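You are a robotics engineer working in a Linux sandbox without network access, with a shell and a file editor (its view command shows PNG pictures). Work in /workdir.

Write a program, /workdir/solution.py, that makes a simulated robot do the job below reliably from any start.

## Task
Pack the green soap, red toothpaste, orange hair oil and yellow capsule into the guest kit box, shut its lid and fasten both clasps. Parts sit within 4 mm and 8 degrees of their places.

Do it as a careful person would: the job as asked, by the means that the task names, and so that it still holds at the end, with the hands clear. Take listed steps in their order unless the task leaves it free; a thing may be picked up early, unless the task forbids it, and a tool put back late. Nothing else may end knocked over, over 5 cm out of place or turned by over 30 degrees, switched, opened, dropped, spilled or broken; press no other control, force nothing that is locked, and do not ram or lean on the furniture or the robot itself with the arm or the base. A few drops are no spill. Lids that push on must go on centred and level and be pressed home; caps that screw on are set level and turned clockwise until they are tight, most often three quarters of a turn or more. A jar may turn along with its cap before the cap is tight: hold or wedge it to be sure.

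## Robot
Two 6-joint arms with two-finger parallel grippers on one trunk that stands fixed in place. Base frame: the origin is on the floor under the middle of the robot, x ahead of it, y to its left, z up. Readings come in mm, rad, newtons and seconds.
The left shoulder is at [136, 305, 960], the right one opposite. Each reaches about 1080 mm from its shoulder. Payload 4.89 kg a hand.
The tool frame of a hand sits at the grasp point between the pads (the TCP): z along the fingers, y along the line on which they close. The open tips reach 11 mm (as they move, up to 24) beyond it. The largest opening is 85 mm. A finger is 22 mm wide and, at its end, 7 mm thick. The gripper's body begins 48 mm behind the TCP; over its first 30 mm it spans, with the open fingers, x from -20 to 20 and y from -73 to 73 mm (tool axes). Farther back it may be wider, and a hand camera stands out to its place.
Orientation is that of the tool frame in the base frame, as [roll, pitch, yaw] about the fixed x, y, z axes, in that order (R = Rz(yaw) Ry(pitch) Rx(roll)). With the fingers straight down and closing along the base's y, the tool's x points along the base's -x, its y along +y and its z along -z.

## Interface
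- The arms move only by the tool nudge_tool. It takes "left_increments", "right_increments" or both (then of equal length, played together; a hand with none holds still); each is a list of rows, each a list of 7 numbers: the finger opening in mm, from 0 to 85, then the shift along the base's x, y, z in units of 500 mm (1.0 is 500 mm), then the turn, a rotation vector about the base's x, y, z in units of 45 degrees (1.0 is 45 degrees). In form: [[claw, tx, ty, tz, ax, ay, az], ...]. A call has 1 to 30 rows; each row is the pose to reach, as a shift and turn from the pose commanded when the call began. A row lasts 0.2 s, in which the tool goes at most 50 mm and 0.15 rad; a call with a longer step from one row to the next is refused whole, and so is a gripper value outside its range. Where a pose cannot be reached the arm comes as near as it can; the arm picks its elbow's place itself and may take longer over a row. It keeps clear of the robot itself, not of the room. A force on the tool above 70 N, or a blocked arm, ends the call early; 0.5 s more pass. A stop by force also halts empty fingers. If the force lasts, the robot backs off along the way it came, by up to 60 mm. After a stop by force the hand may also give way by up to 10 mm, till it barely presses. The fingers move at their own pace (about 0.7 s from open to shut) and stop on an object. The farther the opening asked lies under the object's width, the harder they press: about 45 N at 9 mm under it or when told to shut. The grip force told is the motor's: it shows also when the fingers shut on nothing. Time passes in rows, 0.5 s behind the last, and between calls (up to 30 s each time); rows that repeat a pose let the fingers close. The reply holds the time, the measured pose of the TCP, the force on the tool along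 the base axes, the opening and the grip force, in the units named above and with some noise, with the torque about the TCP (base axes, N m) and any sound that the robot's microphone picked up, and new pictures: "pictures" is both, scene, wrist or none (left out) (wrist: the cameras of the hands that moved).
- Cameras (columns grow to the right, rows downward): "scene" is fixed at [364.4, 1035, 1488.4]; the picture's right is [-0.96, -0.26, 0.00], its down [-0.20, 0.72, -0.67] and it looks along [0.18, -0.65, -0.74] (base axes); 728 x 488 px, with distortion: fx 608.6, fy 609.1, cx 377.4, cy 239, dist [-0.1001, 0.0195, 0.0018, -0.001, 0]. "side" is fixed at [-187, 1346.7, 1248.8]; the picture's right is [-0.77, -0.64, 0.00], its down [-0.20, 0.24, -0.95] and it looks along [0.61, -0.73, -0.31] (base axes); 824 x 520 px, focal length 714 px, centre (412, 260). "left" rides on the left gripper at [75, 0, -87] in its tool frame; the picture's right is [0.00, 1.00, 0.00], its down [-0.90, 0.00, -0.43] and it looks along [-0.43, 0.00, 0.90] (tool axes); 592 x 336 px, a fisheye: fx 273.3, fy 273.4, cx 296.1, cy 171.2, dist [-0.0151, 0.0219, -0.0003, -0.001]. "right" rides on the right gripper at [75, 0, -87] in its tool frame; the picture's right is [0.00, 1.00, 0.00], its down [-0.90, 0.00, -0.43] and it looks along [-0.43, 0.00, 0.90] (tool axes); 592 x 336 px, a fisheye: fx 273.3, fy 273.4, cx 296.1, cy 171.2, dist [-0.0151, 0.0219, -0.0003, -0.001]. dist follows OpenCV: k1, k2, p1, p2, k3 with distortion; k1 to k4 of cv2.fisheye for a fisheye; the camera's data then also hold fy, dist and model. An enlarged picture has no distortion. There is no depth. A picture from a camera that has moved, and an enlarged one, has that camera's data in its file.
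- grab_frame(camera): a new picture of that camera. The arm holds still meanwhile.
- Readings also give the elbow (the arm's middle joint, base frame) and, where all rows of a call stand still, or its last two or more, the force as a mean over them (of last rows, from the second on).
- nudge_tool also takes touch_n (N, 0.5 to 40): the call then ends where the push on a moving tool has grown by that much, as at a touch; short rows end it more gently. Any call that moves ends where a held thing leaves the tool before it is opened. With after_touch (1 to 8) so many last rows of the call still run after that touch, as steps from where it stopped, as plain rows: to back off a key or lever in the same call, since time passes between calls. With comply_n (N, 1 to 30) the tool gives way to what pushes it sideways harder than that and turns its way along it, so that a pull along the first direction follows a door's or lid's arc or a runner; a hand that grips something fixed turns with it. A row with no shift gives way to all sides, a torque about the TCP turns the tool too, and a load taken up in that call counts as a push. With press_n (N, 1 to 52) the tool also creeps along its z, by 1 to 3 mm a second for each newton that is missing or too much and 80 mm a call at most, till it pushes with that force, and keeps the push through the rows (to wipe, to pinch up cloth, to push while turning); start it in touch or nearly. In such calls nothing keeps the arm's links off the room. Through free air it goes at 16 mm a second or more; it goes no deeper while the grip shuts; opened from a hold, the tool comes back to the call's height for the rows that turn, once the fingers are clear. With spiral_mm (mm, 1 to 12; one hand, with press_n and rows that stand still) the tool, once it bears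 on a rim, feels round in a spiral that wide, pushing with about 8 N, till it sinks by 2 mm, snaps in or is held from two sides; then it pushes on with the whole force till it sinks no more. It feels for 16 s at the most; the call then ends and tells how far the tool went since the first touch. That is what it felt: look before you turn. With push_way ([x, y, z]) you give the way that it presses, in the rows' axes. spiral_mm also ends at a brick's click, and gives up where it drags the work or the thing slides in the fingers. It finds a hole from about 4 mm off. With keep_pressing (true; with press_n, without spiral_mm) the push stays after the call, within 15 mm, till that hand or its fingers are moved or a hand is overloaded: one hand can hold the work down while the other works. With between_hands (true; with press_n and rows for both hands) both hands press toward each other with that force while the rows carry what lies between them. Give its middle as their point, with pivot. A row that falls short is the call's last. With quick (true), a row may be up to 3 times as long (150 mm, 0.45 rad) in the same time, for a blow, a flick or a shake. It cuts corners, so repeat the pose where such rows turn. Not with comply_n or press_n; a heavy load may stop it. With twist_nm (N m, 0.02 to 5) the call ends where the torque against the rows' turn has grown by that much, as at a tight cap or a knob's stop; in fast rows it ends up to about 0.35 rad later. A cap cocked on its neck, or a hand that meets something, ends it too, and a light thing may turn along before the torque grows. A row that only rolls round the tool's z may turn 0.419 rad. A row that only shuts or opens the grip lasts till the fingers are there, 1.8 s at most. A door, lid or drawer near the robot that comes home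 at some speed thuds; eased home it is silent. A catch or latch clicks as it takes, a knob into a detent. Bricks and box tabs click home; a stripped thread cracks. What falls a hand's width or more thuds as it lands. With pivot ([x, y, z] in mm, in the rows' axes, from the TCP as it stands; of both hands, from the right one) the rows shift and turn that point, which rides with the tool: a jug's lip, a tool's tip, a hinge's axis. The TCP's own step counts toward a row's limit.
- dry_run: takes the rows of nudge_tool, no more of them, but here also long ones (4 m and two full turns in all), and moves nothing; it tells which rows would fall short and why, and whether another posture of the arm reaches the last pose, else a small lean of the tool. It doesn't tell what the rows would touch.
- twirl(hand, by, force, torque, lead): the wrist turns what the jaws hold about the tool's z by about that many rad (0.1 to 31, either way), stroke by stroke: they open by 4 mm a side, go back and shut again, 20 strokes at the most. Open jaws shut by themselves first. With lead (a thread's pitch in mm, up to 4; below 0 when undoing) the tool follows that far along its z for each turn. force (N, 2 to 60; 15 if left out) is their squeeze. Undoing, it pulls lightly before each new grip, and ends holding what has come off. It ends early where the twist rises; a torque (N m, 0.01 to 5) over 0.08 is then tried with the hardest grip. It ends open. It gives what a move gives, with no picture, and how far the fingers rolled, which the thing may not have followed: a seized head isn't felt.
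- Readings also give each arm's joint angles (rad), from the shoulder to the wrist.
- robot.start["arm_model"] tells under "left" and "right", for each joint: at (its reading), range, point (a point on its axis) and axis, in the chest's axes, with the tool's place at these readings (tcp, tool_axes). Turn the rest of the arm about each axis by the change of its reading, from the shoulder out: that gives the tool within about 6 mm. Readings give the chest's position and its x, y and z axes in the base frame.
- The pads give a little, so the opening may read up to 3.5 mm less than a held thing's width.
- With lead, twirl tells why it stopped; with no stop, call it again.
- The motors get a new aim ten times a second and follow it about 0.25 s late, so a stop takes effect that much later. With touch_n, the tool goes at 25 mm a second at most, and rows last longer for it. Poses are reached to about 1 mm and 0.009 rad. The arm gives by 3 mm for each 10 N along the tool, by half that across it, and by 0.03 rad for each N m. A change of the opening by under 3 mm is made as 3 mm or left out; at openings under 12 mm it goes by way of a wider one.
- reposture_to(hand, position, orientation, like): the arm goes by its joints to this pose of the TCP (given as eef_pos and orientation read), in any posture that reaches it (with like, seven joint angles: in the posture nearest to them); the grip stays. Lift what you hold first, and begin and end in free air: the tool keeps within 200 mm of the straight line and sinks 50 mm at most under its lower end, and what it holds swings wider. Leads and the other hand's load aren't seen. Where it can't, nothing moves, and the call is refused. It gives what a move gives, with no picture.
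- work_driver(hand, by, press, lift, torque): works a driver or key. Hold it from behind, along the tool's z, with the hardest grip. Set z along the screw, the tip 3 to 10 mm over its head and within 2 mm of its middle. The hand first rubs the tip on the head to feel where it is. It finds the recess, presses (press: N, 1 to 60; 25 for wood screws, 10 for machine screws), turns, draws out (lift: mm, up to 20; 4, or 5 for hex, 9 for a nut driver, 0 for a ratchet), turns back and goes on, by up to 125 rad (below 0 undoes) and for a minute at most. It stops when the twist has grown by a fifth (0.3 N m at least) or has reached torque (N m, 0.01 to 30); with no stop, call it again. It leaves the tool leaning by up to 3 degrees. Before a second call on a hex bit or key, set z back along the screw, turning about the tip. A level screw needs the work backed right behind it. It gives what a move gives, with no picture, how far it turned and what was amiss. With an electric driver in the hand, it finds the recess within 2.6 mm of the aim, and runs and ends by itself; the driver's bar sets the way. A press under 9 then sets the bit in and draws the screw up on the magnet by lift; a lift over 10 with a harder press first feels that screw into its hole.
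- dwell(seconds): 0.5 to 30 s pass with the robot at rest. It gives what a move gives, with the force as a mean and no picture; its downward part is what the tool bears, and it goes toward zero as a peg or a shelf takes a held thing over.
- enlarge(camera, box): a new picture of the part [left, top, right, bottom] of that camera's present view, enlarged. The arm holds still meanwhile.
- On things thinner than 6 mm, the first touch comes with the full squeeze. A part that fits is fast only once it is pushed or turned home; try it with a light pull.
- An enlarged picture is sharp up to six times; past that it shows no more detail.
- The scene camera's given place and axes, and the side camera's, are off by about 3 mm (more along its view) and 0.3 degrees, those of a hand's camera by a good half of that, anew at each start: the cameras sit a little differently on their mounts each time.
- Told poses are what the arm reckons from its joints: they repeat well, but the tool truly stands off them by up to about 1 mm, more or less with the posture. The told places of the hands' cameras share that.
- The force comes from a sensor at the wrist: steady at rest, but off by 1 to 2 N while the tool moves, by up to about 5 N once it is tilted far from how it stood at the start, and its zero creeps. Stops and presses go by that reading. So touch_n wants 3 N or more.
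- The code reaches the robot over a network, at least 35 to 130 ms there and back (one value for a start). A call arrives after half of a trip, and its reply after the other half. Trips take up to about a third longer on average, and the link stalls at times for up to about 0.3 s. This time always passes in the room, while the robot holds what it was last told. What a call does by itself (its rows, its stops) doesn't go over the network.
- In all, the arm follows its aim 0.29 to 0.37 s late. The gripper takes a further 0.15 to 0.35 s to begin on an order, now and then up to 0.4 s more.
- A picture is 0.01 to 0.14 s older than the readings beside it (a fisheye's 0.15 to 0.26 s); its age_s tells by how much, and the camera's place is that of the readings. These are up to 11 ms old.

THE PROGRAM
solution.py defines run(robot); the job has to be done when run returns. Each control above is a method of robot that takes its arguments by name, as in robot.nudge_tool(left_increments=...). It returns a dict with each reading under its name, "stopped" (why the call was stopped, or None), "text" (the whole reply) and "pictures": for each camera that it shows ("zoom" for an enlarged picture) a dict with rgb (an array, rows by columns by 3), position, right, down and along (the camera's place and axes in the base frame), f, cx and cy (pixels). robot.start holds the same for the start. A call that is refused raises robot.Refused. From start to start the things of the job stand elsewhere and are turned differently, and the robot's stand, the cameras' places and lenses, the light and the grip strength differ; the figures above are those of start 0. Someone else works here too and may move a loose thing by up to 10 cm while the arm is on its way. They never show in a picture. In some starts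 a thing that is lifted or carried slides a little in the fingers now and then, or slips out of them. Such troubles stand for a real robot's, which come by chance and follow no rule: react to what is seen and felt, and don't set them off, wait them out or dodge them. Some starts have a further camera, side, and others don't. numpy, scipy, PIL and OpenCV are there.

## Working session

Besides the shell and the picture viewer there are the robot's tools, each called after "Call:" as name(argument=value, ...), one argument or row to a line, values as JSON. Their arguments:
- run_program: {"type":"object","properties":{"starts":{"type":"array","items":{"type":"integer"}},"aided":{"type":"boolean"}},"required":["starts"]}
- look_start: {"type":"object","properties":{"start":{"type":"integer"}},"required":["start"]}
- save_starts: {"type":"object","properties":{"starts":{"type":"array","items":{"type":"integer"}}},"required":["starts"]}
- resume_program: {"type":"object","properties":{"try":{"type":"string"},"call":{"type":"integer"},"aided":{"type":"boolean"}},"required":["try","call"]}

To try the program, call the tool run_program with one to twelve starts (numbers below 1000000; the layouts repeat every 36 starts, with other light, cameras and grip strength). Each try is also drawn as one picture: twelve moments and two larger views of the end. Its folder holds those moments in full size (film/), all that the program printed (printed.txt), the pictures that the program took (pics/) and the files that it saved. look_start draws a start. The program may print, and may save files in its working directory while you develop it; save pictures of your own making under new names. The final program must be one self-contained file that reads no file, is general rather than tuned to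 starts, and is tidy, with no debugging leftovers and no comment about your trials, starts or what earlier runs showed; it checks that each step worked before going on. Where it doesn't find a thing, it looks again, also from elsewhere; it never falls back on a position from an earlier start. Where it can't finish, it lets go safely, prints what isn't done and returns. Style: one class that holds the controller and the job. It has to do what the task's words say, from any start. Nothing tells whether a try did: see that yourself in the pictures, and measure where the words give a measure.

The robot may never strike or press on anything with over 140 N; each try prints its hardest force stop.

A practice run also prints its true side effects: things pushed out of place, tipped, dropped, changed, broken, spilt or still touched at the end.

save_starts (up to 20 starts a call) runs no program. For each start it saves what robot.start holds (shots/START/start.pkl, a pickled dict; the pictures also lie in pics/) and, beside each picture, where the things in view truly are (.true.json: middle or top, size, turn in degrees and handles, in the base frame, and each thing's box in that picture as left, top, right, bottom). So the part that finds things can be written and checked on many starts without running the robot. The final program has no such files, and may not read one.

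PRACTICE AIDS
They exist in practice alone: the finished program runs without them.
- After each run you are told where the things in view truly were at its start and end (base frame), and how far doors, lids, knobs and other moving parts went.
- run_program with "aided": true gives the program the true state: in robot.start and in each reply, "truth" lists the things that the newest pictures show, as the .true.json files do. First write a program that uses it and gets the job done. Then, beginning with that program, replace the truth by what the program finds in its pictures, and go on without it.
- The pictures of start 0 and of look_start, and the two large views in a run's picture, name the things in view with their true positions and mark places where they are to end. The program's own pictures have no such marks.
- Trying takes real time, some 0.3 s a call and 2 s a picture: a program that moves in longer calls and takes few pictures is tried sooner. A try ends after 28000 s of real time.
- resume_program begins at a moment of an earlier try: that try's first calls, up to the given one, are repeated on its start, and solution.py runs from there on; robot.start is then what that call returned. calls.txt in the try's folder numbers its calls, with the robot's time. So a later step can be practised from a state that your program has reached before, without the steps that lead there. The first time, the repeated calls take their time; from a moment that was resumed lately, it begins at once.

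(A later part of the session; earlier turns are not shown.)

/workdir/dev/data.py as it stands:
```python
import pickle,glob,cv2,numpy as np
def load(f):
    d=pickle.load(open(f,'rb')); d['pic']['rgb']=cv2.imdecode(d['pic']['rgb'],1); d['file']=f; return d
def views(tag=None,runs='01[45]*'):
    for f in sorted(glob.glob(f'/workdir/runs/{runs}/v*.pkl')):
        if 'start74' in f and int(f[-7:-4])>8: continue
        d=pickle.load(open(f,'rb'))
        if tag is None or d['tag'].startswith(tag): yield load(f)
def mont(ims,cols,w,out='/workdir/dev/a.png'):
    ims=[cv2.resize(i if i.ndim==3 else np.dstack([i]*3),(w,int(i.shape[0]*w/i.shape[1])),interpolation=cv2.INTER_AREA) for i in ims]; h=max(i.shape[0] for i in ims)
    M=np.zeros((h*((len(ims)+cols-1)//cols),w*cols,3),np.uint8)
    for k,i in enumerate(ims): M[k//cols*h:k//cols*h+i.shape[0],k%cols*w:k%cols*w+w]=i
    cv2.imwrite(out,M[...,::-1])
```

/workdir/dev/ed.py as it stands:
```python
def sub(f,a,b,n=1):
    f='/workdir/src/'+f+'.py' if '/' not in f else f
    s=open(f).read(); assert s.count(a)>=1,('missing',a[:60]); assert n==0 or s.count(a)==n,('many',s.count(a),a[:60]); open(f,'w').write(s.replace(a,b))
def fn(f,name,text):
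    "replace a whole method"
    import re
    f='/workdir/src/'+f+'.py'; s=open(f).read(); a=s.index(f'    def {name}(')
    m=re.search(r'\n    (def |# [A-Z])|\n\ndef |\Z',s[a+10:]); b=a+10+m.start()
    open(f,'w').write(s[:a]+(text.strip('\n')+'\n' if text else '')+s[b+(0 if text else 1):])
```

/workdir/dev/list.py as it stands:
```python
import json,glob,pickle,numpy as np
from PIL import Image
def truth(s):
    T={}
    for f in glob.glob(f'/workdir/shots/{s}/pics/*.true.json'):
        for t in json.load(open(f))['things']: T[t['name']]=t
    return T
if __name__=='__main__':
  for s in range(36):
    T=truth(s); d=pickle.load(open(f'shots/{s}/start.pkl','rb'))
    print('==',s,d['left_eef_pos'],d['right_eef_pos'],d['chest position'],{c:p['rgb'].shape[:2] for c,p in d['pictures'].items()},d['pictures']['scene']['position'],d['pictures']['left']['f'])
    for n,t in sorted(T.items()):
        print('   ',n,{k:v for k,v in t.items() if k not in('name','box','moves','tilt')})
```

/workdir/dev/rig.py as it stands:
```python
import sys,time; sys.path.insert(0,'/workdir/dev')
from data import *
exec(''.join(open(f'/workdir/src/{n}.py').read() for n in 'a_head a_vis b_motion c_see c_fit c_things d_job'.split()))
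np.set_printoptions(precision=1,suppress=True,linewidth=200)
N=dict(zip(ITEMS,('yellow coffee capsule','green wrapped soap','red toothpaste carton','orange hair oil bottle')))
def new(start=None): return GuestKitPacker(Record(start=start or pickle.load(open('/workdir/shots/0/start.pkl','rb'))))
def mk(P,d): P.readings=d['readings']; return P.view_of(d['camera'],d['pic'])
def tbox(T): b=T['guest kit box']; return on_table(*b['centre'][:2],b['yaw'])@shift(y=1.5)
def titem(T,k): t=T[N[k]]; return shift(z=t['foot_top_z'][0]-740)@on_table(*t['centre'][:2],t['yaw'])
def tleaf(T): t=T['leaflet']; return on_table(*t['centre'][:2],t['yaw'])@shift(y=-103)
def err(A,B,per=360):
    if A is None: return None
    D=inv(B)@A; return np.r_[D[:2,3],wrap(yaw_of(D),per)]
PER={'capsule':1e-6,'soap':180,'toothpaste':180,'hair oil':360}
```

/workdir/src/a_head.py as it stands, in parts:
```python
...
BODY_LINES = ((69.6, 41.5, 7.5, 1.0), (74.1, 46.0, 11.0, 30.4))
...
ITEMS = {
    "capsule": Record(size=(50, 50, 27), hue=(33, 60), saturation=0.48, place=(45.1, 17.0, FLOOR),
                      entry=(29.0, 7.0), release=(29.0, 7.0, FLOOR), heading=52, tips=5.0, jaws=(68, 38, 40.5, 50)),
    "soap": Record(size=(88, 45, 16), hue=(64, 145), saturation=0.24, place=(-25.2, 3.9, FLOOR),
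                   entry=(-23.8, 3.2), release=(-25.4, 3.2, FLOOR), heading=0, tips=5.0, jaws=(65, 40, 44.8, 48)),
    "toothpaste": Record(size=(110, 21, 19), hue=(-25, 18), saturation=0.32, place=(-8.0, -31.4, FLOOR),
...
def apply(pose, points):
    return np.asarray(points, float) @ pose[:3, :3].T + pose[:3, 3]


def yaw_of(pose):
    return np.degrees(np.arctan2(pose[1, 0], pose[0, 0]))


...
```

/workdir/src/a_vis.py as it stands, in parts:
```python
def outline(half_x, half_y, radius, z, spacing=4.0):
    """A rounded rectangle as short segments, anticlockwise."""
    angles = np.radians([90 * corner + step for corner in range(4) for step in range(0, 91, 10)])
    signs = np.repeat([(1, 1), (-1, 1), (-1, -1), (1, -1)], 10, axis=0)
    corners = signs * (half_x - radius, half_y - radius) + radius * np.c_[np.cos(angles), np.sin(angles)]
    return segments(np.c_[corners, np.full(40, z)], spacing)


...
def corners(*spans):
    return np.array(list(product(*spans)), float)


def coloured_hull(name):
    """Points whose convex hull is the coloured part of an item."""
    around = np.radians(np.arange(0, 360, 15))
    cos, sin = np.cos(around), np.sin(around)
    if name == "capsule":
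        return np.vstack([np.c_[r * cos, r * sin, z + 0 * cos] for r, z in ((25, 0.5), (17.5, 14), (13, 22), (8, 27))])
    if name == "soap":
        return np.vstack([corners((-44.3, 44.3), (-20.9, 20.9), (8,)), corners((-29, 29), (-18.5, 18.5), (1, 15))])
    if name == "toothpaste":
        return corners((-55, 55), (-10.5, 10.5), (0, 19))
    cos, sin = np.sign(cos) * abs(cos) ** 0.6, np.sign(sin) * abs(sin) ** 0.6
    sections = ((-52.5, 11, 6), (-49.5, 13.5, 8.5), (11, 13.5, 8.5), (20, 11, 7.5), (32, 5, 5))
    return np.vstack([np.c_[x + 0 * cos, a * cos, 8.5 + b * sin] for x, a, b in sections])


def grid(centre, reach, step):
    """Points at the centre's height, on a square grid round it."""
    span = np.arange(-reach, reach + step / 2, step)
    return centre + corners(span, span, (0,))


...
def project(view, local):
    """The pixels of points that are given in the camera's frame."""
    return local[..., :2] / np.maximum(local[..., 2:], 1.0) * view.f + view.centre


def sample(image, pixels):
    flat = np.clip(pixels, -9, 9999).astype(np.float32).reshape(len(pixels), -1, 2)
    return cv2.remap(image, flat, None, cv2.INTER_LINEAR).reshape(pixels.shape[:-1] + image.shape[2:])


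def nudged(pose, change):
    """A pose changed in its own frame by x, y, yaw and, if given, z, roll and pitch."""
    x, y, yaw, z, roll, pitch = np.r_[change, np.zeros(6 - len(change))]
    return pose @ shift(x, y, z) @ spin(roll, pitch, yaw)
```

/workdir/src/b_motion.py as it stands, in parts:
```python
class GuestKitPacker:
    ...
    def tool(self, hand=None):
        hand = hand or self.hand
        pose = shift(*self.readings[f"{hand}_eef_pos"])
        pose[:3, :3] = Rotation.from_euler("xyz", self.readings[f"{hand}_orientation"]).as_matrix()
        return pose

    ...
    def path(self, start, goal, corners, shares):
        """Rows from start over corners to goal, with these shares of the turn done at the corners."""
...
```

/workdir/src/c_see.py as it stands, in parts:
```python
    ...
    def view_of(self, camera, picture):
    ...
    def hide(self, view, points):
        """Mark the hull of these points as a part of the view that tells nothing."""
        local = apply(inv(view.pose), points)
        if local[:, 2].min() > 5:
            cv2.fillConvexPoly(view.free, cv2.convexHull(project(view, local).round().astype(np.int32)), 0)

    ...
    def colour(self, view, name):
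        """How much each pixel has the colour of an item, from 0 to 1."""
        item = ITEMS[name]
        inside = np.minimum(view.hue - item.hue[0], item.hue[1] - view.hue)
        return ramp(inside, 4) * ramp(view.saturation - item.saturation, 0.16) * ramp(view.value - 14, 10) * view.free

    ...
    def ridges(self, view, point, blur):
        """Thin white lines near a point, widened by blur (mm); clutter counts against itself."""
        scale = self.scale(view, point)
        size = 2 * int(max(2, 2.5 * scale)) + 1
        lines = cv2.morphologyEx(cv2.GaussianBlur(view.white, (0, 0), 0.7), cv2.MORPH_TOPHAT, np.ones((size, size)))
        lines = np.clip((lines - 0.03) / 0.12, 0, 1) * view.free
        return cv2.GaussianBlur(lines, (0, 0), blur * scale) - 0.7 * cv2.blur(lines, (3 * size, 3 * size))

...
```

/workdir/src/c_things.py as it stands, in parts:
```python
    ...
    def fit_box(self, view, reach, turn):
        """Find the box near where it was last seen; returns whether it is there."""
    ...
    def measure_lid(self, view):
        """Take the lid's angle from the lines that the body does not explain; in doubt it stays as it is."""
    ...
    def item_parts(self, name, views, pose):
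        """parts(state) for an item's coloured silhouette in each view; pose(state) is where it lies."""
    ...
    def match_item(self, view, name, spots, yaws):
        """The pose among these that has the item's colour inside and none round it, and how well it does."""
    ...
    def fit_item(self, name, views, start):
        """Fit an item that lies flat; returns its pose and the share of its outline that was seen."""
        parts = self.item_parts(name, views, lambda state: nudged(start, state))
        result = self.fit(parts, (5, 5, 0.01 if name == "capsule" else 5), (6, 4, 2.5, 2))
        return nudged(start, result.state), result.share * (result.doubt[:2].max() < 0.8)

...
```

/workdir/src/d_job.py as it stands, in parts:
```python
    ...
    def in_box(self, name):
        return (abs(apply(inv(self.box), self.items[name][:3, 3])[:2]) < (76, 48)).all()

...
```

```bash
cd /workdir && cat > dev/t4.py <<'EOF'
from rig import *
import sys,collections
rng=np.random.default_rng(0)
CAL=pickle.load(open('/workdir/dev/cal.pkl','rb'))
S=collections.defaultdict(list)
for run in CAL:
    P=new(); P.mount_error=CAL[run]
    f=P.fit; R=[]
    P.fit=lambda *a,**k:(R.append(f(*a,**k)),R[-1])[1]
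    for d in views(None,run):
        if d['tag'] not in('box','inspect','clasps'): continue
        T=d['truth']; B=tbox(T); P.hand=d['camera']; v=mk(P,d); P.lid=T['guest box lid']['now']
        if d['held']:
            n,p=d['held']; l,b,h=ITEMS[n].size
            P.hide(v,apply(P.tool()@p,corners((-l/2,l/2),(-b/2,b/2),(0,h))))
        P.box=nudged(B,rng.normal(size=3)*(3,3,1.5))
        ok=P.fit_box(v,8,4); e=err(P.box,B); r=R[-1]
        key=d['tag']+(' '+d['held'][0] if d['held'] else f' lid{int(round(P.lid/62))}')
        le=0
        if d['tag']=='inspect':
            L=P.lid; P.lid=-50; P.measure_lid(v); le=P.lid-L
        S[key].append([*e,r.share,r.doubt.max(),le])
        if not ok or norm(e)>2 or abs(le)>3: print(d['file'][14:],key,ok,e,round(r.share,2),r.doubt.round(2).tolist(),'lid',le,'guest kit box' in d['seen'])
np.set_printoptions(precision=2)
for k,a in S.items(): a=np.array(a); print(k,len(a),'mean',a.mean(0),'sd',a.std(0)[:3],'minshare',a[:,3].min().round(2),'maxdoubt',a[:,4].max().round(2))
EOF
time python dev/t4.py
```

```text
014_start47/v011.pkl box lid1 True [-2.  -0.1 -0.5] 0.91 [0.17, 0.09, 0.14] lid 0 True
014_start47/v027.pkl box lid2 True [-1.7 -1.3 -0.3] 0.64 [0.13, 0.12, 0.16] lid 0 True
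014_start47/v032.pkl box lid0 True [ 2.4  0.5 -0.5] 0.56 [0.26, 0.14, 0.24] lid 0 True
014_start47/v034.pkl inspect lid0 True [-2.  -0.5 -0.7] 0.59 [0.17, 0.13, 0.21] lid 0.0 True
015_start49/v022.pkl box toothpaste True [ -0.3 -15.9   0.2] 0.41 [0.21, 0.34, 0.48] lid 0 True
015_start52/v017.pkl inspect lid2 True [-0.   2.   0.2] 0.76 [0.12, 0.1, 0.15] lid -2.299999999999997 True
015_start52/v047.pkl box lid1 True [-0.6  2.3 -0.2] 0.63 [0.16, 0.13, 0.21] lid 0 True
015_start53/v015.pkl box capsule False [-0.9  3.1 -0.3] 0.28 [0.34, 0.28, 0.34] lid 0 True
inspect lid0 23 mean [-0.15 -0.03 -0.05  0.65  0.2   0.  ] sd [0.82 0.59 0.28] minshare 0.52 maxdoubt 0.24
box lid0 35 mean [ 0.06  0.34 -0.03  0.69  0.24  0.  ] sd [0.66 0.56 0.33] minshare 0.51 maxdoubt 0.35
inspect lid1 22 mean [-0.12  0.12 -0.14  0.68  0.17 -0.29] sd [0.56 0.67 0.25] minshare 0.5 maxdoubt 0.2
box lid1 22 mean [-0.23  0.1  -0.12  0.73  0.19  0.  ] sd [0.68 0.8  0.26] minshare 0.48 maxdoubt 0.23
inspect lid2 80 mean [-0.19  0.22 -0.08  0.74  0.16 -1.37] sd [0.55 0.7  0.27] minshare 0.57 maxdoubt 0.2
box capsule 11 mean [-0.45  0.54  0.15  0.67  0.24  0.  ] sd [0.45 1.   0.33] minshare 0.28 maxdoubt 0.34
box lid2 26 mean [-0.2   0.25 -0.1   0.69  0.2   0.  ] sd [0.57 0.8  0.31] minshare 0.5 maxdoubt 0.28
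box soap 11 mean [ 0.05 -0.07  0.02  0.8   0.29  0.  ] sd [0.46 0.76 0.31] minshare 0.65 maxdoubt 0.47
box toothpaste 17 mean [-0.1  -0.71 -0.14  0.85  0.23  0.  ] sd [0.46 3.85 0.23] minshare 0.41 maxdoubt 0.48
box hair oil 14 mean [-0.43  0.01 -0.17  0.72  0.36  0.  ] sd [0.44 0.54 0.21] minshare 0.6 maxdoubt 0.45
clasps lid0 13 mean [ 0.12  0.45 -0.06  0.66  0.21  0.  ] sd [0.52 0.49 0.34] minshare 0.55 maxdoubt 0.24
real	0m30.288s
user	0m29.978s
sys	0m0.813s
```

```bash
cd /workdir && cat > dev/ov.py <<'EOF'
from rig import *
import sys
CAL=pickle.load(open('/workdir/dev/cal.pkl','rb'))
ims=[]
for f in sys.argv[1:]:
    d=load('/workdir/runs/'+f); P=new(); P.mount_error=CAL.get(f.split('/')[0],{}); v=mk(P,d); T=d['truth']; B=tbox(T)
    im=d['pic']['rgb'].copy(); ims.append(im.copy())
    for l in BODY_LINES:
        for p in project(v,apply(inv(v.pose)@B,outline(*l)[:,0])): cv2.circle(im,tuple(int(x) for x in p.round()),1,(255,0,255),-1)
    r=P.ridges(v,B[:3,3],1)
    ims+= [im,np.clip(128+r*200,0,255).astype(np.uint8)]
mont(ims,3,500)
EOF
python dev/ov.py 015_start49/v022.pkl 015_start53/v015.pkl
```

```text
(no output)
```

View /workdir/dev/a.png

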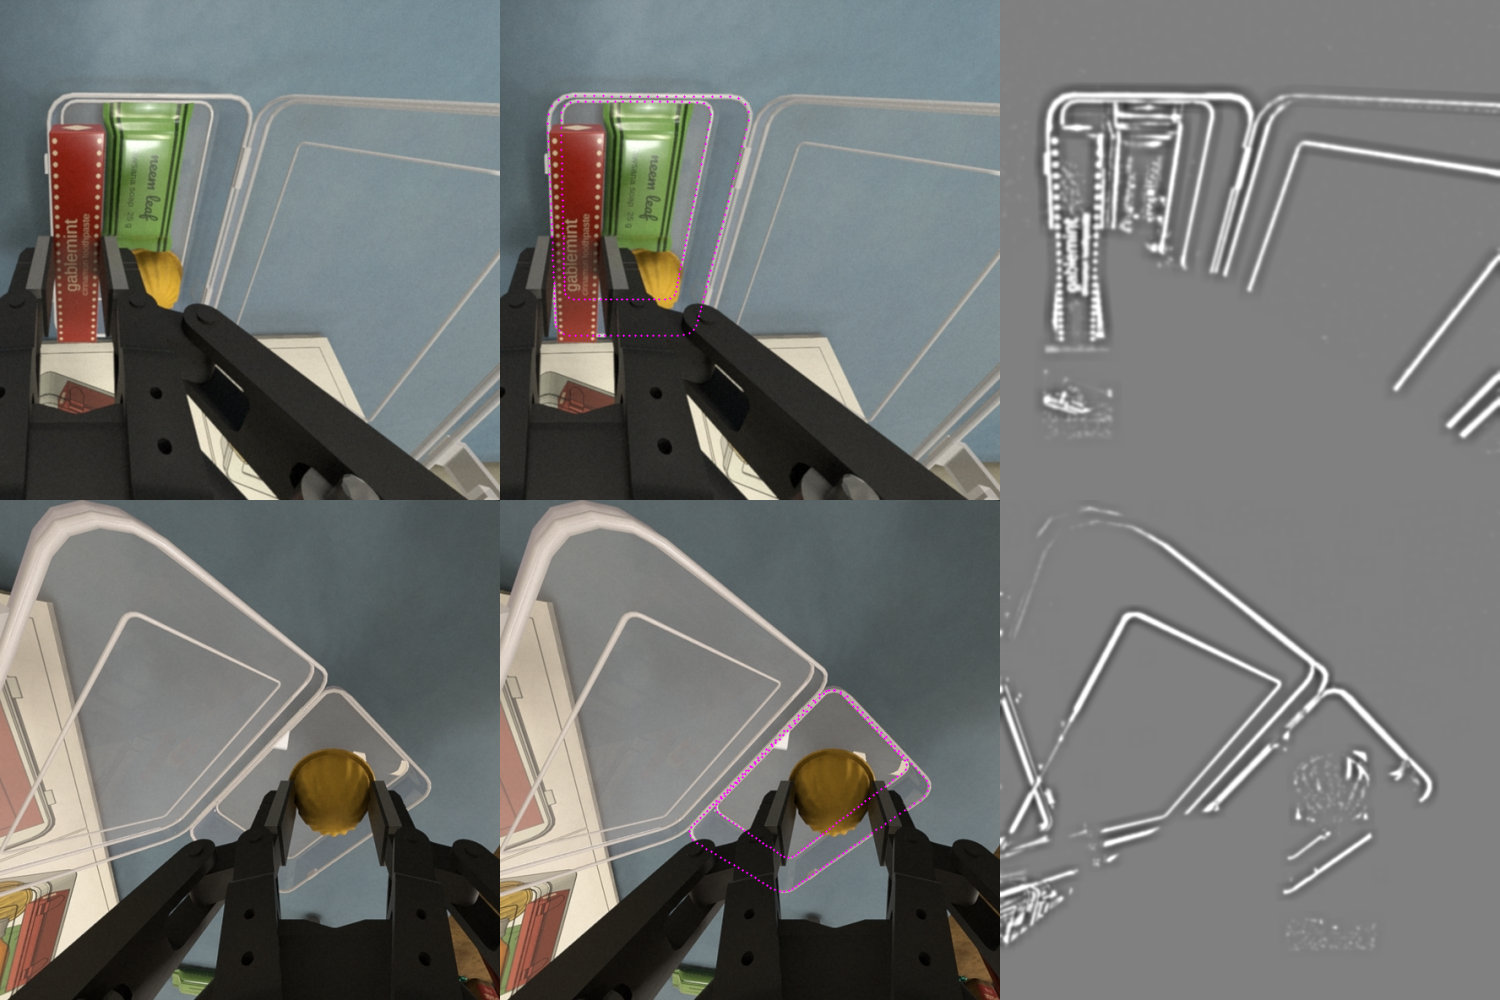

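```bash
cd /workdir && cat > dev/t5.py <<'EOF'
from rig import *
import sys,collections
rng=np.random.default_rng(0)
CAL=pickle.load(open('/workdir/dev/cal.pkl','rb'))
S=collections.defaultdict(list); ims=[]
def draw(d,v,P,n,pose):
    im=d['pic']['rgb'].copy()
    px=project(v,apply(inv(v.pose)@pose,coloured_hull(n))).astype(np.float32)
    cv2.polylines(im,[(cv2.convexHull(px)*16).round().astype(np.int32)],True,(0,255,255),1,cv2.LINE_AA,4)
    ims.extend([im,(P.colour(v,n)*255).astype(np.uint8)])
for run in CAL:
    P=new(); P.mount_error=CAL[run]
    for d in views('item',run):
        n=d['tag'][5:]; T=d['truth']; I=titem(T,n); P.hand=d['camera']; v=mk(P,d)
        if I[2,3]>741: continue
        k=P.items[n]=nudged(I,rng.normal(size=3)*(6,6,5))
        yaws=[0] if n=='capsule' else (yaw_of(k)+np.arange(-24,25,3)[:,None]+(0,180)).ravel()
        st,sc=P.match_item(v,n,grid(k[:3,3],26,2),yaws)
        pose,share=P.fit_item(n,[v],st)
        tl=inv(P.tool()); e=np.r_[(tl@pose)[:2,3]-(tl@I)[:2,3],err(pose,I,PER[n])[2]]
        parts=P.item_parts(n,[v],lambda s:nudged(pose,s)); r=P.fit(parts,(3,3,.01 if n=='capsule' else 3,5,.01,.01 if n=='capsule' else 5),(3,2,2))
        S[n].append([*e,*err(pose,I,PER[n])[:2],sc,share,r.state[3],r.state[5],r.doubt[3],r.doubt[5]])
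        if norm(e)>2 or share<.8 or sc<.6: print(d['file'][14:],n,e,round(sc,2),round(share,2)); draw(d,v,P,n,pose)
np.set_printoptions(precision=2)
for k,a in S.items(): a=np.array(a); print(k,len(a),'\n mean',a.mean(0),'\n sd  ',a.std(0),'\n min',a.min(0))
if ims: mont(ims[:24],6,320)
EOF
time python dev/t5.py
```

```text
014_start37/v014.pkl capsule [-0.2 -0.6  0. ] 1.0 0.78
014_start37/v019.pkl soap [-0.5 -0.5  0.1] 0.93 0.79
014_start42/v021.pkl soap [ 0.3  0.9 -0.1] 0.88 0.8
014_start47/v018.pkl soap [-0.9  0.3 -0.8] 0.92 0.77
014_start47/v021.pkl toothpaste [-2.8 -0.2 -0.1] 0.81 0.92
014_start48/v008.pkl soap [-0.4  0.4 -0.2] 0.92 0.77
014_start48/v009.pkl toothpaste [-2.7  0.6  0.5] 0.91 0.92
014_start48/v019.pkl soap [-0.5 -0.3 -0.3] 0.95 0.78
015_start43/v019.pkl soap [-0.6  0.5  0.1] 0.95 0.79
015_start43/v022.pkl toothpaste [-1.9  0.7 -0.5] 0.91 0.92
015_start49/v008.pkl soap [ 0.8 -0.1  0.1] 0.95 0.78
015_start49/v013.pkl capsule [ 0.5 -0.3  0. ] 1.0 0.75
015_start49/v018.pkl soap [ 0.7 -0.6 -0.1] 0.94 0.79
015_start51/v008.pkl soap [ 0.4 -0.1 -0. ] 0.94 0.8
015_start51/v020.pkl soap [ 0.5  0.5 -0.1] 0.93 0.75
015_start52/v024.pkl soap [ 0.2  1.  -0.2] 0.82 0.77
015_start52/v027.pkl toothpaste [-3.2 -0.8  0.5] 0.96 0.92
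015_start52/v031.pkl toothpaste [-2.2 -0.9  0.3] 0.96 0.92
015_start52/v035.pkl toothpaste [-2.3 -0.7 -0.3] 0.96 0.92
015_start52/v039.pkl toothpaste [-2.3 -0.8  0.4] 0.96 0.92
015_start53/v008.pkl soap [-0.9  0.1 -0.2] 0.89 0.74
015_start56/v021.pkl toothpaste [-2.2  0.2 -0.4] 0.95 0.92
015_start74/v008.pkl soap [-0.8 -0.3  0.1] 0.95 0.79
hair oil 18 
 mean [-0.41  0.2  -0.1   0.74  0.05  0.96  0.94 -0.98 -2.26  1.3   2.21] 
 sd   [0.84 0.53 0.32 0.57 0.56 0.04 0.03 0.75 1.43 0.41 0.18] 
 min [-1.46 -0.79 -0.64 -1.05 -0.79  0.88  0.87 -2.84 -4.43  1.    1.98]
capsule 14 
 mean [ 0.03 -0.17 -0.   -0.14 -0.1   1.    0.85  2.05  0.    0.97  0.01] 
 sd   [0.54 0.58 0.   0.53 0.59 0.   0.06 0.47 0.   0.02 0.  ] 
 min [-1.44 -1.03 -0.   -1.51 -1.12  1.    0.75  1.26 -0.    0.93  0.01]
soap 18 
 mean [-0.05  0.11 -0.09  0.18  0.19  0.91  0.79 -0.68 -0.34  1.01  1.05] 
 sd   [0.56 0.49 0.27 0.54 0.46 0.04 0.03 0.56 0.49 0.02 0.27] 
 min [-0.93 -0.61 -0.78 -0.75 -0.61  0.8   0.74 -1.7  -1.09  0.95  0.73]
toothpaste 19 
 mean [-1.61 -0.21 -0.    1.1  -0.24  0.92  0.93 -0.46 -1.43  1.24  1.42] 
 sd   [0.92 0.49 0.32 1.5  0.47 0.04 0.02 0.91 2.14 0.04 0.1 ] 
 min [-3.16 -1.   -0.49 -1.72 -0.99  0.81  0.92 -2.07 -3.6   1.15  1.19]
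real	0m12.793s
user	0m12.547s
sys	0m0.444s
```

View /workdir/dev/a.png

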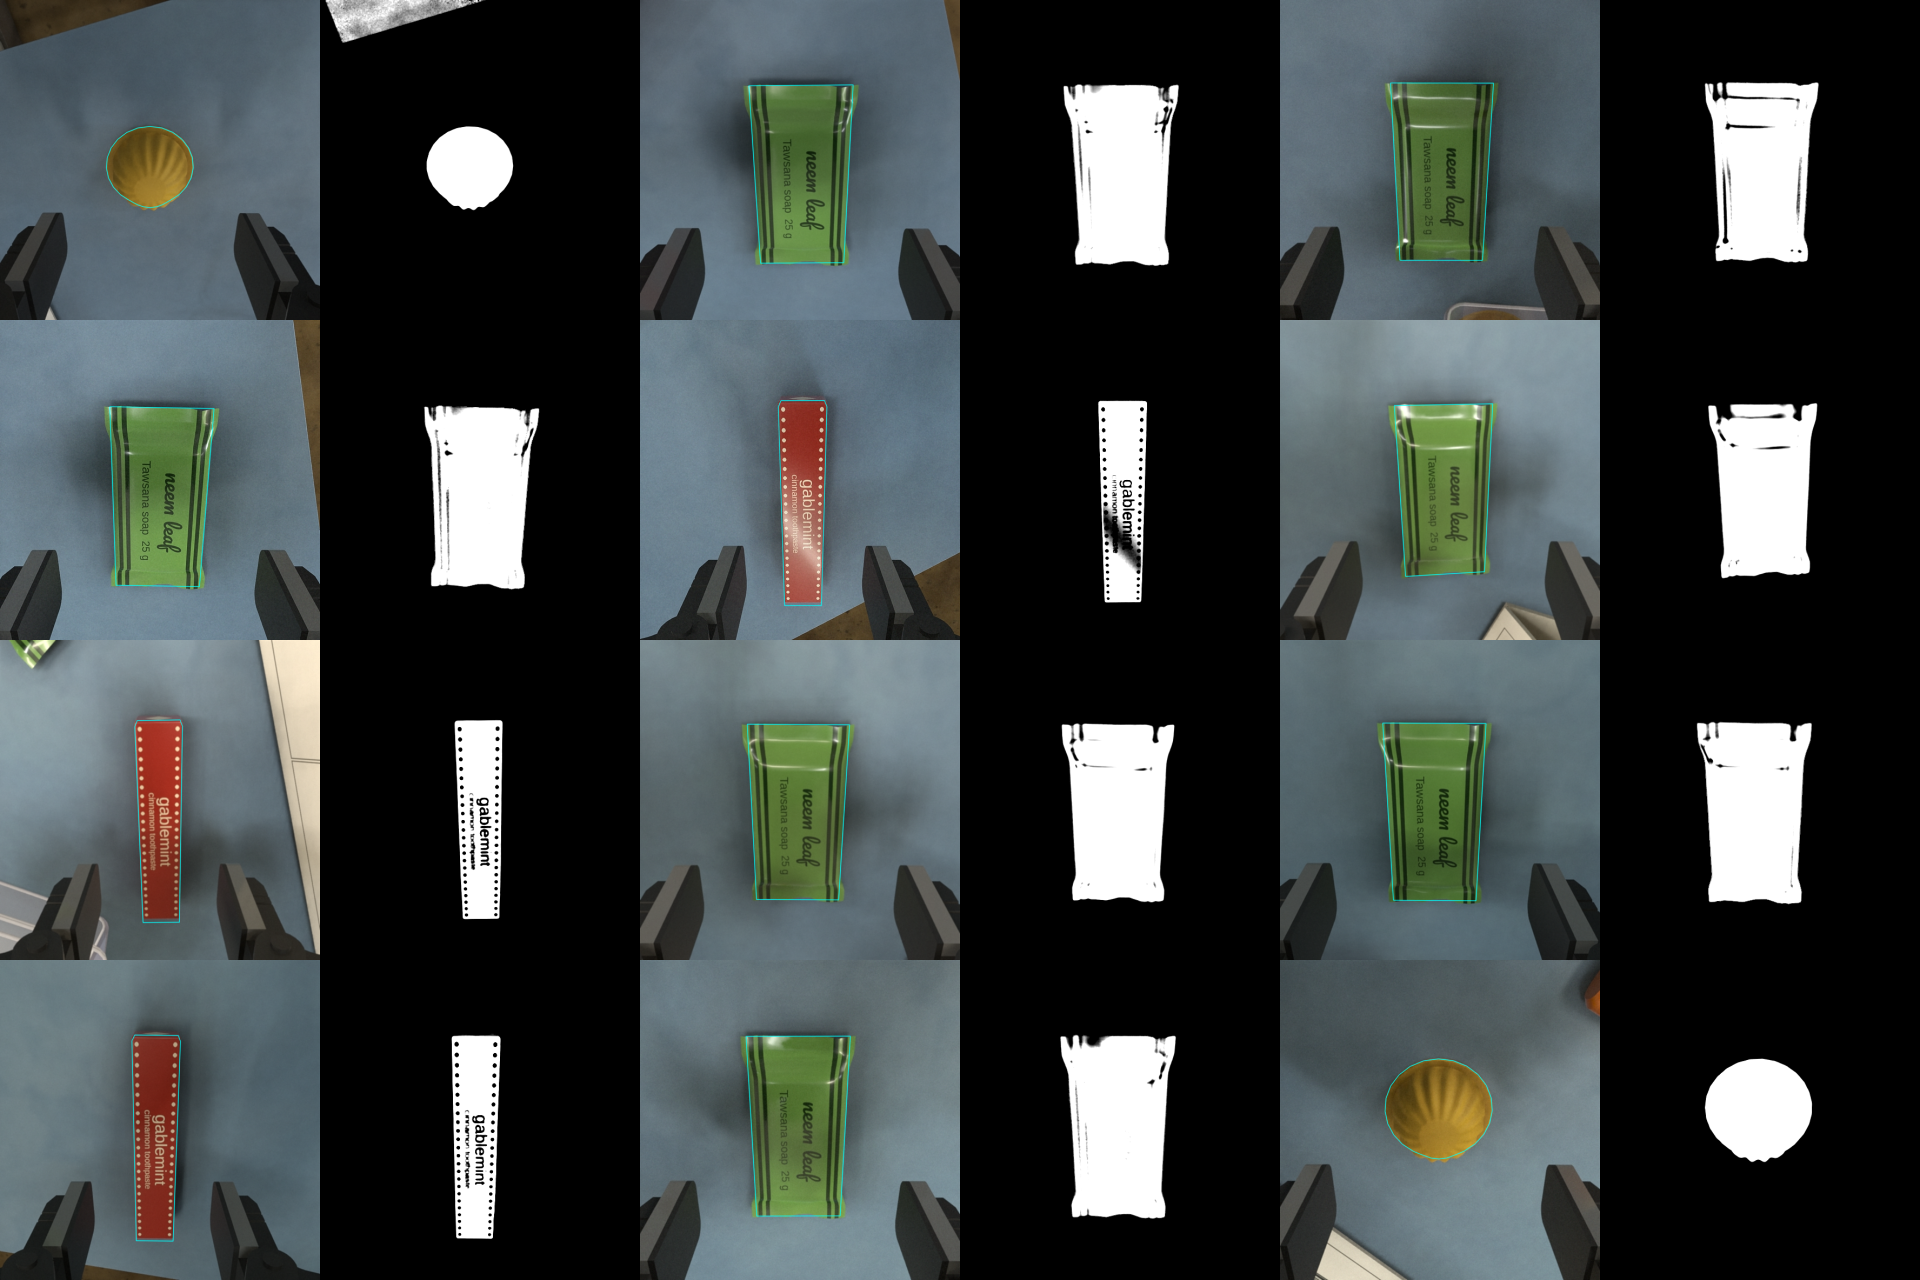

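```bash
cd /workdir && python - <<'EOF'
import sys; sys.path.insert(0,'dev')
from ed import *
sub('a_vis','((25, 0.5), (17.5, 14), (13, 22), (8, 27))','((24.9, 0.5), (18, 15), (14, 23), (9, 27))')
sub('a_vis','        return corners((-55, 55), (-10.5, 10.5), (0, 19))','        return np.vstack([corners((-55, 55), (-10.5, 10.5), (19,)), corners((-53, 53), (-10.5, 10.5), (0,))])')
EOF
python dev/t5.py | tail -16
cat > dev/t6.py <<'EOF'
from rig import *
import sys,collections
rng=np.random.default_rng(0)
CAL=pickle.load(open('/workdir/dev/cal.pkl','rb'))
S=collections.defaultdict(list); ims=[]
def draw(d,v,P,n,pose):
    im=d['pic']['rgb'].copy()
    px=project(v,apply(inv(v.pose)@pose,coloured_hull(n))).astype(np.float32)
    cv2.polylines(im,[(cv2.convexHull(px)*16).round().astype(np.int32)],True,(0,255,255),1,cv2.LINE_AA,4)
    ims.extend([im,(P.colour(v,n)*255).astype(np.uint8)])
for run in CAL:
    P=new(); P.mount_error=CAL[run]
    for d in views(None,run):
        T=d['truth']; P.hand=d['camera']
        if d['tag']=='inspect' and T['guest box lid']['now']>100:
            v=mk(P,d); P.box=B=tbox(T); P.lid=124; P.items={}; P.fit_box(v,8,4)
            for n in reversed(ITEMS):
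                I=P.items[n]=P.box@inv(B)@titem(T,n)
                if not P.in_box(n): continue
                k=nudged(I,rng.normal(size=3)*(2,2,2)); k[2,3]=740+ITEMS[n].place[2]
                yaws=[0] if n=='capsule' else (yaw_of(k)+np.arange(-24,25,3)[:,None]+(0,180)).ravel()
                st,sc=P.match_item(v,n,grid(k[:3,3],26,2),yaws)
                pose,share=P.fit_item(n,[v],st)
                tl=inv(P.box); e=np.r_[(tl@pose)[:2,3]-(tl@I)[:2,3],err(pose,I,PER[n])[2]]
                parts=P.item_parts(n,[v],lambda s:nudged(pose,s)); r=P.fit(parts,(3,3,.01 if n=='capsule' else 3,8,.01,.01 if n=='capsule' else 5),(4,3,2,2))
                S[n].append([*e,sc,share,r.state[3],r.state[5],r.doubt[3],r.doubt[5]])
                if norm(e)>2 or share<.6 or sc<.5 or abs(r.state[3])>5: print(d['file'][14:],n,e,round(sc,2),round(share,2),r.state, I[2,3]); draw(d,v,P,n,pose)
                if n=='hair oil': P.hide(v,apply(pose,corners((-54,54),(-14.5,14.5),(5,15))))
        if d['tag']=='box' and d['held']:
            v=mk(P,d); n,p=d['held']; pose=P.items[n]=P.tool()@p
            parts=P.item_parts(n,[v],lambda s:P.tool()@nudged(np.eye(4),s)@p); r=P.fit(parts,(6,1,.01 if n=='capsule' else 1,3,.01,5),(8,5,3,2))
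            S['held '+n].append([*r.state[[0,1,2,3,5]],r.share,*r.doubt[[0,3,5]]])
            if norm(r.state)>4 or r.share<.6: print(d['file'][14:],'held',n,r.state,round(r.share,2),apply(inv(pose),T[N[n]]['centre']),T[N[n]].get('tilt')); draw(d,v,P,n,P.tool()@nudged(np.eye(4),r.state)@p)
np.set_printoptions(precision=2)
for k,a in S.items(): a=np.array(a); print(k,len(a),'\n mean',a.mean(0),'\n sd  ',a.std(0),'\n min',a.min(0))
if ims: mont(ims[:24],6,320)
EOF
time python dev/t6.py
```

```text
hair oil 18 
 mean [-0.41  0.2  -0.1   0.74  0.05  0.96  0.94 -0.98 -2.26  1.3   2.21] 
 sd   [0.84 0.53 0.32 0.57 0.56 0.04 0.03 0.75 1.43 0.41 0.18] 
 min [-1.46 -0.79 -0.64 -1.05 -0.79  0.88  0.87 -2.84 -4.43  1.    1.98]
capsule 14 
 mean [ 0.29 -0.15 -0.   -0.21 -0.08  1.    1.    0.48 -0.    0.82  0.01] 
 sd   [0.51 0.57 0.   0.45 0.66 0.   0.   0.42 0.   0.01 0.  ] 
 min [-1.1  -1.01 -0.   -1.34 -1.27  1.    1.   -0.25 -0.    0.8   0.01]
soap 18 
 mean [-0.05  0.11 -0.09  0.18  0.19  0.91  0.79 -0.68 -0.34  1.01  1.05] 
 sd   [0.56 0.49 0.27 0.54 0.46 0.04 0.03 0.56 0.49 0.02 0.27] 
 min [-0.93 -0.61 -0.78 -0.75 -0.61  0.8   0.74 -1.7  -1.09  0.95  0.73]
toothpaste 19 
 mean [-0.05 -0.21 -0.02  0.09 -0.24  0.92  0.99  0.18 -0.57  1.18  1.27] 
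 sd   [0.61 0.49 0.32 0.6  0.48 0.04 0.02 0.83 0.88 0.02 0.03] 
 min [-1.24 -1.   -0.49 -1.65 -1.    0.81  0.93 -1.41 -2.16  1.13  1.22]
014_start37/v018.pkl capsule [0.6 0.  0. ] 1.0 1.0 [ 0.4  0.4  0.  -6.4 -0.   0. ] 744.0
014_start37/v027.pkl soap [ 1.  30.8  0.3] 0.42 0.0 [ 0.1  0.4  0.5 -0.7  0.  -0. ] 744.0
014_start42/v018.pkl capsule [0.3 0.4 0. ] 1.0 0.89 [ 1.1 -1.1  0.  -5.9  0.   0. ] 744.0
014_start42/v020.pkl capsule [ 0.7  0.2 -0. ] 1.0 1.0 [ 1.5 -1.1  0.  -5.4  0.  -0. ] 744.0
014_start42/v027.pkl soap [ 0.3  1.  -0.7] 0.9 0.54 [  0.7   0.3   0.2 -14.   -0.   -1.1] 744.0
014_start42/v029.pkl held hair oil [ 2.2  0.   0.  -0.9 -0.  -3.4] 0.92 [-1.4  1.3  8.9] 1
014_start42/v030.pkl soap [ 0.3  1.2 -0.5] 0.92 0.53 [ -1.   -0.6   0.4 -14.3   0.    3.1] 744.0
014_start42/v033.pkl held hair oil [ 1.7 -0.1 -0.3  0.2  0.  -4. ] 0.92 [-1.   0.9  7.9] 1
014_start42/v034.pkl soap [ 0.2  0.9 -0.2] 0.9 0.49 [-0.1  0.4  0.2 -9.8  0.   0.5] 744.0
014_start42/v037.pkl held hair oil [ 1.7  0.2  0.1  0.5 -0.  -3.9] 0.97 [-0.3  0.8  8. ] 0
014_start42/v038.pkl soap [ 0.4 -0.5 -0.4] 0.4 0.8 [ 0.2  0.2  0.1 -1.9 -0.   0.5] 744.0
014_start47/v023.pkl toothpaste [ 0.4 -0.4  0.2] 0.92 0.63 [ 2.   0.3 -0.2 -5.4  0.  -5.8] 744.0
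014_start47/v025.pkl held hair oil [-4.2 -0.3 -0.9  2.3  0.   2.1] 0.83 [0.  0.2 7.2] 0
014_start47/v026.pkl toothpaste [ 0.6 -0.9  0.7] 0.94 0.76 [ 2.2  0.3 -0.1 -5.6  0.  -6.1] 744.0
014_start47/v026.pkl soap [-0.  -0.2  0.1] 0.39 0.7 [-0.  -0.2 -0.2 -1.9  0.   1.2] 744.0
014_start48/v018.pkl capsule [ 1.  -0.1 -0. ] 1.0 1.0 [ 1.  -1.4  0.  -5.2 -0.  -0. ] 744.0
014_start48/v027.pkl soap [ 1.8 -0.1 -0.2] 0.41 0.82 [ 0.1  0.1  0.  -0.9  0.   0.1] 744.0
015_start41/v016.pkl capsule [-0.3 -0.7 -0. ] 1.0 0.66 [ 0.   0.5  0.  -7.7 -0.  -0. ] 744.0
015_start41/v018.pkl capsule [0.8 0.1 0. ] 1.0 0.69 [-1.8  0.3  0.  -7.5  0.  -0. ] 744.0
015_start41/v021.pkl capsule [0.  0.2 0. ] 1.0 0.69 [-2.5  0.2 -0.  -7.7  0.  -0. ] 744.0
015_start41/v035.pkl capsule [-0.7  0.5 -0. ] 1.0 1.0 [-0.1 -0.3  0.  -5.   0.   0. ] 744.0
015_start41/v039.pkl toothpaste [ 0.2 -1.4 -0.3] 0.47 0.44 [ 2.1  0.2 -0.2 -6.6  0.  -5.3] 744.0
015_start41/v042.pkl toothpaste [ 0.   0.3 -0.3] 0.44 0.56 [ 1.3  0.9 -0.5 -5.4  0.  -3.2] 744.0
015_start41/v042.pkl soap [ 0.9 29.7  0.7] 0.41 0.2 [ 0.8 -0.1 -0.1 -0.9 -0.   1.5] 744.0
015_start43/v016.pkl capsule [ 0.1 -0.1 -0. ] 1.0 0.9 [ 1.5  0.4  0.  -5.3 -0.   0. ] 744.0
015_start43/v018.pkl capsule [ 0.5 -0.1 -0. ] 1.0 0.79 [ 1.4  2.   0.  -6.9 -0.  -0. ] 744.0
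015_start43/v026.pkl held hair oil [-1.5  1.  -0.5  2.2 -0.   4.1] 0.75 [-0.3 -0.3  6.1] 4
015_start43/v031.pkl soap [-0.1  0.2  0.2] 0.4 0.71 [ 0.2  0.1  0.1 -0.5 -0.   0.1] 744.0
015_start49/v015.pkl capsule [1.  0.1 0. ] 1.0 1.0 [ 1.5 -0.4  0.  -5.4  0.  -0. ] 744.0
015_start49/v026.pkl soap [ 0.7 -0.9  0.4] 0.42 0.8 [ 0.   0.   0.   0.1 -0.   0.1] 744.0
015_start51/v028.pkl soap [ 1.1  0.1 -0.2] 0.4 0.73 [ 0.1  0.   0.1 -0.3 -0.  -0. ] 744.0
015_start52/v015.pkl capsule [-0.4 -0.4  0. ] 1.0 1.0 [ 0.3 -0.3  0.  -5.  -0.   0. ] 744.0
015_start52/v023.pkl capsule [ 0.4 -0.2  0. ] 1.0 0.94 [-0.5  1.8 -0.  -5.5  0.   0. ] 744.0
015_start52/v041.pkl soap [ 0.5  0.1 -0.8] 0.96 0.83 [ 1.7  0.1  0.6 -5.5  0.  -2.9] 744.0
015_start52/v044.pkl soap [ 0.5 28.3 -0.5] 0.45 0.0 [ 0.1 -0.   0.2 -0.5 -0.   0.5] 744.0
015_start53/v029.pkl hair oil [-0.3  0.1  0.2] 0.96 0.88 [ 0.6  0.2  0.2  5.  -0.  -1.9] 760.0
015_start53/v029.pkl soap [ 0.5 -0.   0.4] 0.43 0.8 [-0.2 -0.1  0.  -0.8 -0.  -0. ] 744.0
015_start56/v017.pkl capsule [-0.2  0.3  0. ] 1.0 1.0 [-0.3 -1.9  0.  -5.3  0.   0. ] 744.0
015_start56/v023.pkl toothpaste [ 0.2 -0.8 -0.3] 0.81 0.62 [ 2.3  0.4 -0.3 -6.   0.  -6. ] 744.0
015_start56/v026.pkl soap [ 1.6 28.9 -0.9] 0.44 0.0 [-0.1 -0.4 -0.2  0.1  0.  -0.1] 744.0
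held capsule 11 
 mean [-0.17  0.05 -0.    1.55 -0.86  1.01  1.23  0.78  3.34] 
 sd   [0.77 0.22 0.   0.64 0.63 0.04 0.05 0.03 0.14] 
 min [-1.34 -0.36 -0.    0.46 -2.    0.9   1.15  0.74  3.11]
capsule 69 
 mean [ 0.28 -0.12 -0.    0.98  0.97 -3.64 -0.    1.52  0.01] 
 sd   [0.46 0.48 0.   0.05 0.07 1.68 0.   0.2  0.  ] 
 min [-0.72 -1.18 -0.    0.82  0.66 -7.67 -0.    1.35  0.01]
held soap 11 
 mean [-0.59  0.24  0.13  1.11 -0.75  0.82  0.39  0.95  0.87] 
 sd   [0.79 0.39 0.25 0.88 0.47 0.07 0.03 0.09 0.06] 
 min [-2.07 -0.35 -0.18 -0.5  -1.7   0.75  0.35  0.79  0.77]
soap 43 
 mean [ 0.43  2.69 -0.22  0.8   0.7  -2.99 -0.1   2.18  2.64] 
 sd   [0.51 8.59 0.37 0.23 0.23 3.08 1.27 0.96 1.23] 
 min [ -0.5   -0.96  -0.92   0.39   0.   -14.32  -2.91   1.12   1.38]
held toothpaste 17 
 mean [-0.04  0.13 -0.07  1.68 -0.85  1.02  0.5   1.04  1.07] 
 sd   [0.86 0.29 0.16 0.66 0.52 0.03 0.03 0.02 0.02] 
 min [-1.38 -0.3  -0.36  0.74 -1.66  0.95  0.45  0.99  1.03]
toothpaste 25 
 mean [ 0.27 -0.68  0.06  0.89  0.91 -3.04 -1.03  1.79  2.6 ] 
 sd   [0.54 0.53 0.35 0.16 0.23 1.74 3.6  0.46 0.51] 
 min [-0.79 -1.73 -0.78  0.44  0.44 -6.57 -6.1   1.46  1.91]
held hair oil 14 
 mean [-0.14  0.08 -0.09  0.45 -1.29  0.85  0.75  1.34  1.8 ] 
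 sd   [1.64 0.38 0.49 1.06 2.34 0.08 0.15 0.66 0.3 ] 
 min [-4.17 -0.34 -0.92 -1.31 -4.03  0.68  0.59  0.8   1.44]
hair oil 11 
 mean [ 0.27 -0.28 -0.12  0.94  0.9   3.27 -2.22  1.69  3.33] 
 sd   [0.42 0.37 0.3  0.02 0.03 1.81 1.38 0.72 0.18] 
 min [-0.26 -0.82 -0.53  0.9   0.87 -1.6  -3.85  1.21  2.97]
real	0m29.841s
user	0m29.211s
sys	0m0.623s
```

```bash
cd /workdir && cat > dev/t7.py <<'EOF'
from rig import *
from list import truth
ims=[]
for s in range(36):
    st=pickle.load(open(f'/workdir/shots/{s}/start.pkl','rb')); P=new(st); p=dict(st['pictures']['scene']); T=truth(s)
    K=np.array([[p['f'],0,p['cx']],[0,p['fy'],p['cy']],[0,0,1]]); p['rgb']=cv2.undistort(p['rgb'],K,p['dist'])
    v=P.view_of('scene',p); o=f'{s:2d} '
    for n,pts in (('capsule',corners((-6,0,6),(-6,0,6),(14,))),('hair oil',corners((-46,-44,14,16),(-3,0,3),(10,))),('toothpaste',corners((-40,-30,30,40),(-3,0,3),(10,)))):
        px=project(v,apply(inv(v.pose)@titem(T,n),pts))
        S=sample(v.saturation,px); k=S>=np.median(S)
        o+=f' | {n[0]} h{np.median(sample(v.hue,px)[k]):4.0f} s{np.median(S[k]):.2f} v{np.median(sample(v.value,px)[k]):4.0f} f{sample(v.free,px).mean():.0f}'
        if s in (10,18,19,34,15) :
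            c=px.mean(0).round().astype(int); ims.append(cv2.resize(cv2.getRectSubPix(p['rgb'],(90,90),tuple(map(float,c))),(360,360),interpolation=cv2.INTER_CUBIC))
    print(o)
mont(ims,6,240)
EOF
python dev/t7.py
```

```text
 0  | c h  45 s0.69 v 237 f1 | h h  26 s0.73 v 156 f1 | t h   9 s0.63 v 218 f1
 1  | c h  42 s0.71 v 192 f1 | h h  25 s0.65 v 169 f1 | t h   7 s0.81 v 149 f1
 2  | c h  43 s0.73 v 138 f1 | h h  25 s0.77 v 142 f1 | t h   6 s0.65 v  90 f1
 3  | c h  43 s0.72 v 185 f1 | h h  26 s0.69 v 171 f1 | t h   8 s0.69 v 155 f1
 4  | c h  42 s0.73 v 167 f1 | h h  26 s0.82 v 163 f1 | t h   9 s0.71 v 143 f1
 5  | c h  40 s0.75 v 173 f1 | h h  26 s0.81 v 176 f1 | t h   8 s0.72 v 156 f1
 6  | c h  42 s0.73 v 191 f1 | h h  26 s0.83 v 191 f1 | t h   8 s0.65 v 167 f1
 7  | c h  41 s0.75 v 178 f1 | h h  26 s0.78 v 164 f1 | t h   9 s0.73 v 159 f1
 8  | c h  44 s0.72 v 170 f1 | h h  27 s0.78 v 189 f1 | t h   8 s0.72 v 153 f1
 9  | c h  42 s0.70 v 188 f1 | h h  26 s0.81 v 183 f1 | t h   6 s0.68 v 134 f1
10  | c h  42 s0.75 v 160 f1 | h h  26 s0.85 v 154 f1 | t h   7 s0.71 v  99 f1
11  | c h  42 s0.71 v 162 f1 | h h  26 s0.67 v 168 f1 | t h   5 s0.66 v  80 f1
12  | c h  43 s0.71 v 149 f1 | h h  25 s0.80 v 117 f1 | t h   4 s0.72 v 130 f1
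13  | c h  43 s0.72 v 183 f1 | h h  25 s0.72 v 176 f1 | t h   8 s0.63 v 166 f1
14  | c h  40 s0.73 v 195 f1 | h h  25 s0.78 v 192 f1 | t h   8 s0.75 v 183 f1
15  | c h  49 s0.68 v 172 f1 | h h  29 s0.82 v 154 f1 | t h   7 s0.69 v 146 f1
16  | c h  44 s0.72 v 156 f1 | h h  28 s0.48 v 199 f1 | t h   8 s0.71 v 174 f1
17  | c h  43 s0.72 v 190 f1 | h h  26 s0.81 v 185 f1 | t h   8 s0.72 v 160 f1
18  | c h  42 s0.75 v 159 f1 | h h  25 s0.81 v 149 f1 | t h   9 s0.69 v 141 f1
19  | c h  42 s0.73 v 162 f1 | h h  26 s0.71 v 162 f1 | t h   8 s0.72 v 143 f1
20  | c h  42 s0.71 v 171 f1 | h h  25 s0.79 v 169 f1 | t h   8 s0.66 v 159 f1
21  | c h  43 s0.74 v 138 f1 | h h  26 s0.81 v 155 f1 | t h   8 s0.68 v 149 f1
22  | c h  40 s0.77 v 114 f1 | h h  23 s0.65 v 160 f1 | t h   7 s0.66 v  70 f1
23  | c h  42 s0.73 v 163 f1 | h h  25 s0.61 v 141 f1 | t h   8 s0.74 v 140 f1
24  | c h  41 s0.73 v 160 f1 | h h  24 s0.73 v 185 f1 | t h   7 s0.77 v 147 f1
25  | c h  41 s0.76 v 162 f1 | h h  25 s0.79 v 167 f1 | t h   9 s0.67 v 161 f1
26  | c h  42 s0.75 v 179 f1 | h h  26 s0.80 v 201 f1 | t h  10 s0.61 v 165 f1
27  | c h  42 s0.72 v 217 f1 | h h  28 s0.81 v 225 f1 | t h   5 s0.74 v 150 f1
28  | c h  43 s0.72 v 164 f1 | h h  27 s0.85 v 166 f1 | t h   8 s0.66 v 148 f1
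29  | c h  43 s0.73 v 190 f1 | h h  27 s0.76 v 202 f1 | t h  10 s0.55 v 181 f1
30  | c h  44 s0.72 v 163 f1 | h h  27 s0.81 v 158 f1 | t h   7 s0.69 v 130 f1
31  | c h  43 s0.73 v 149 f1 | h h  26 s0.73 v 159 f1 | t h   7 s0.70 v 146 f1
32  | c h  42 s0.76 v 154 f1 | h h  26 s0.78 v 166 f1 | t h   8 s0.65 v 141 f1
33  | c h  44 s0.70 v 226 f1 | h h  27 s0.81 v 211 f1 | t h   7 s0.76 v 178 f1
34  | c h  42 s0.75 v 159 f1 | h h  25 s0.66 v 138 f1 | t h   8 s0.72 v 146 f1
35  | c h  45 s0.73 v 135 f1 | h h  28 s0.81 v 150 f1 | t h   7 s0.74 v 146 f1
```

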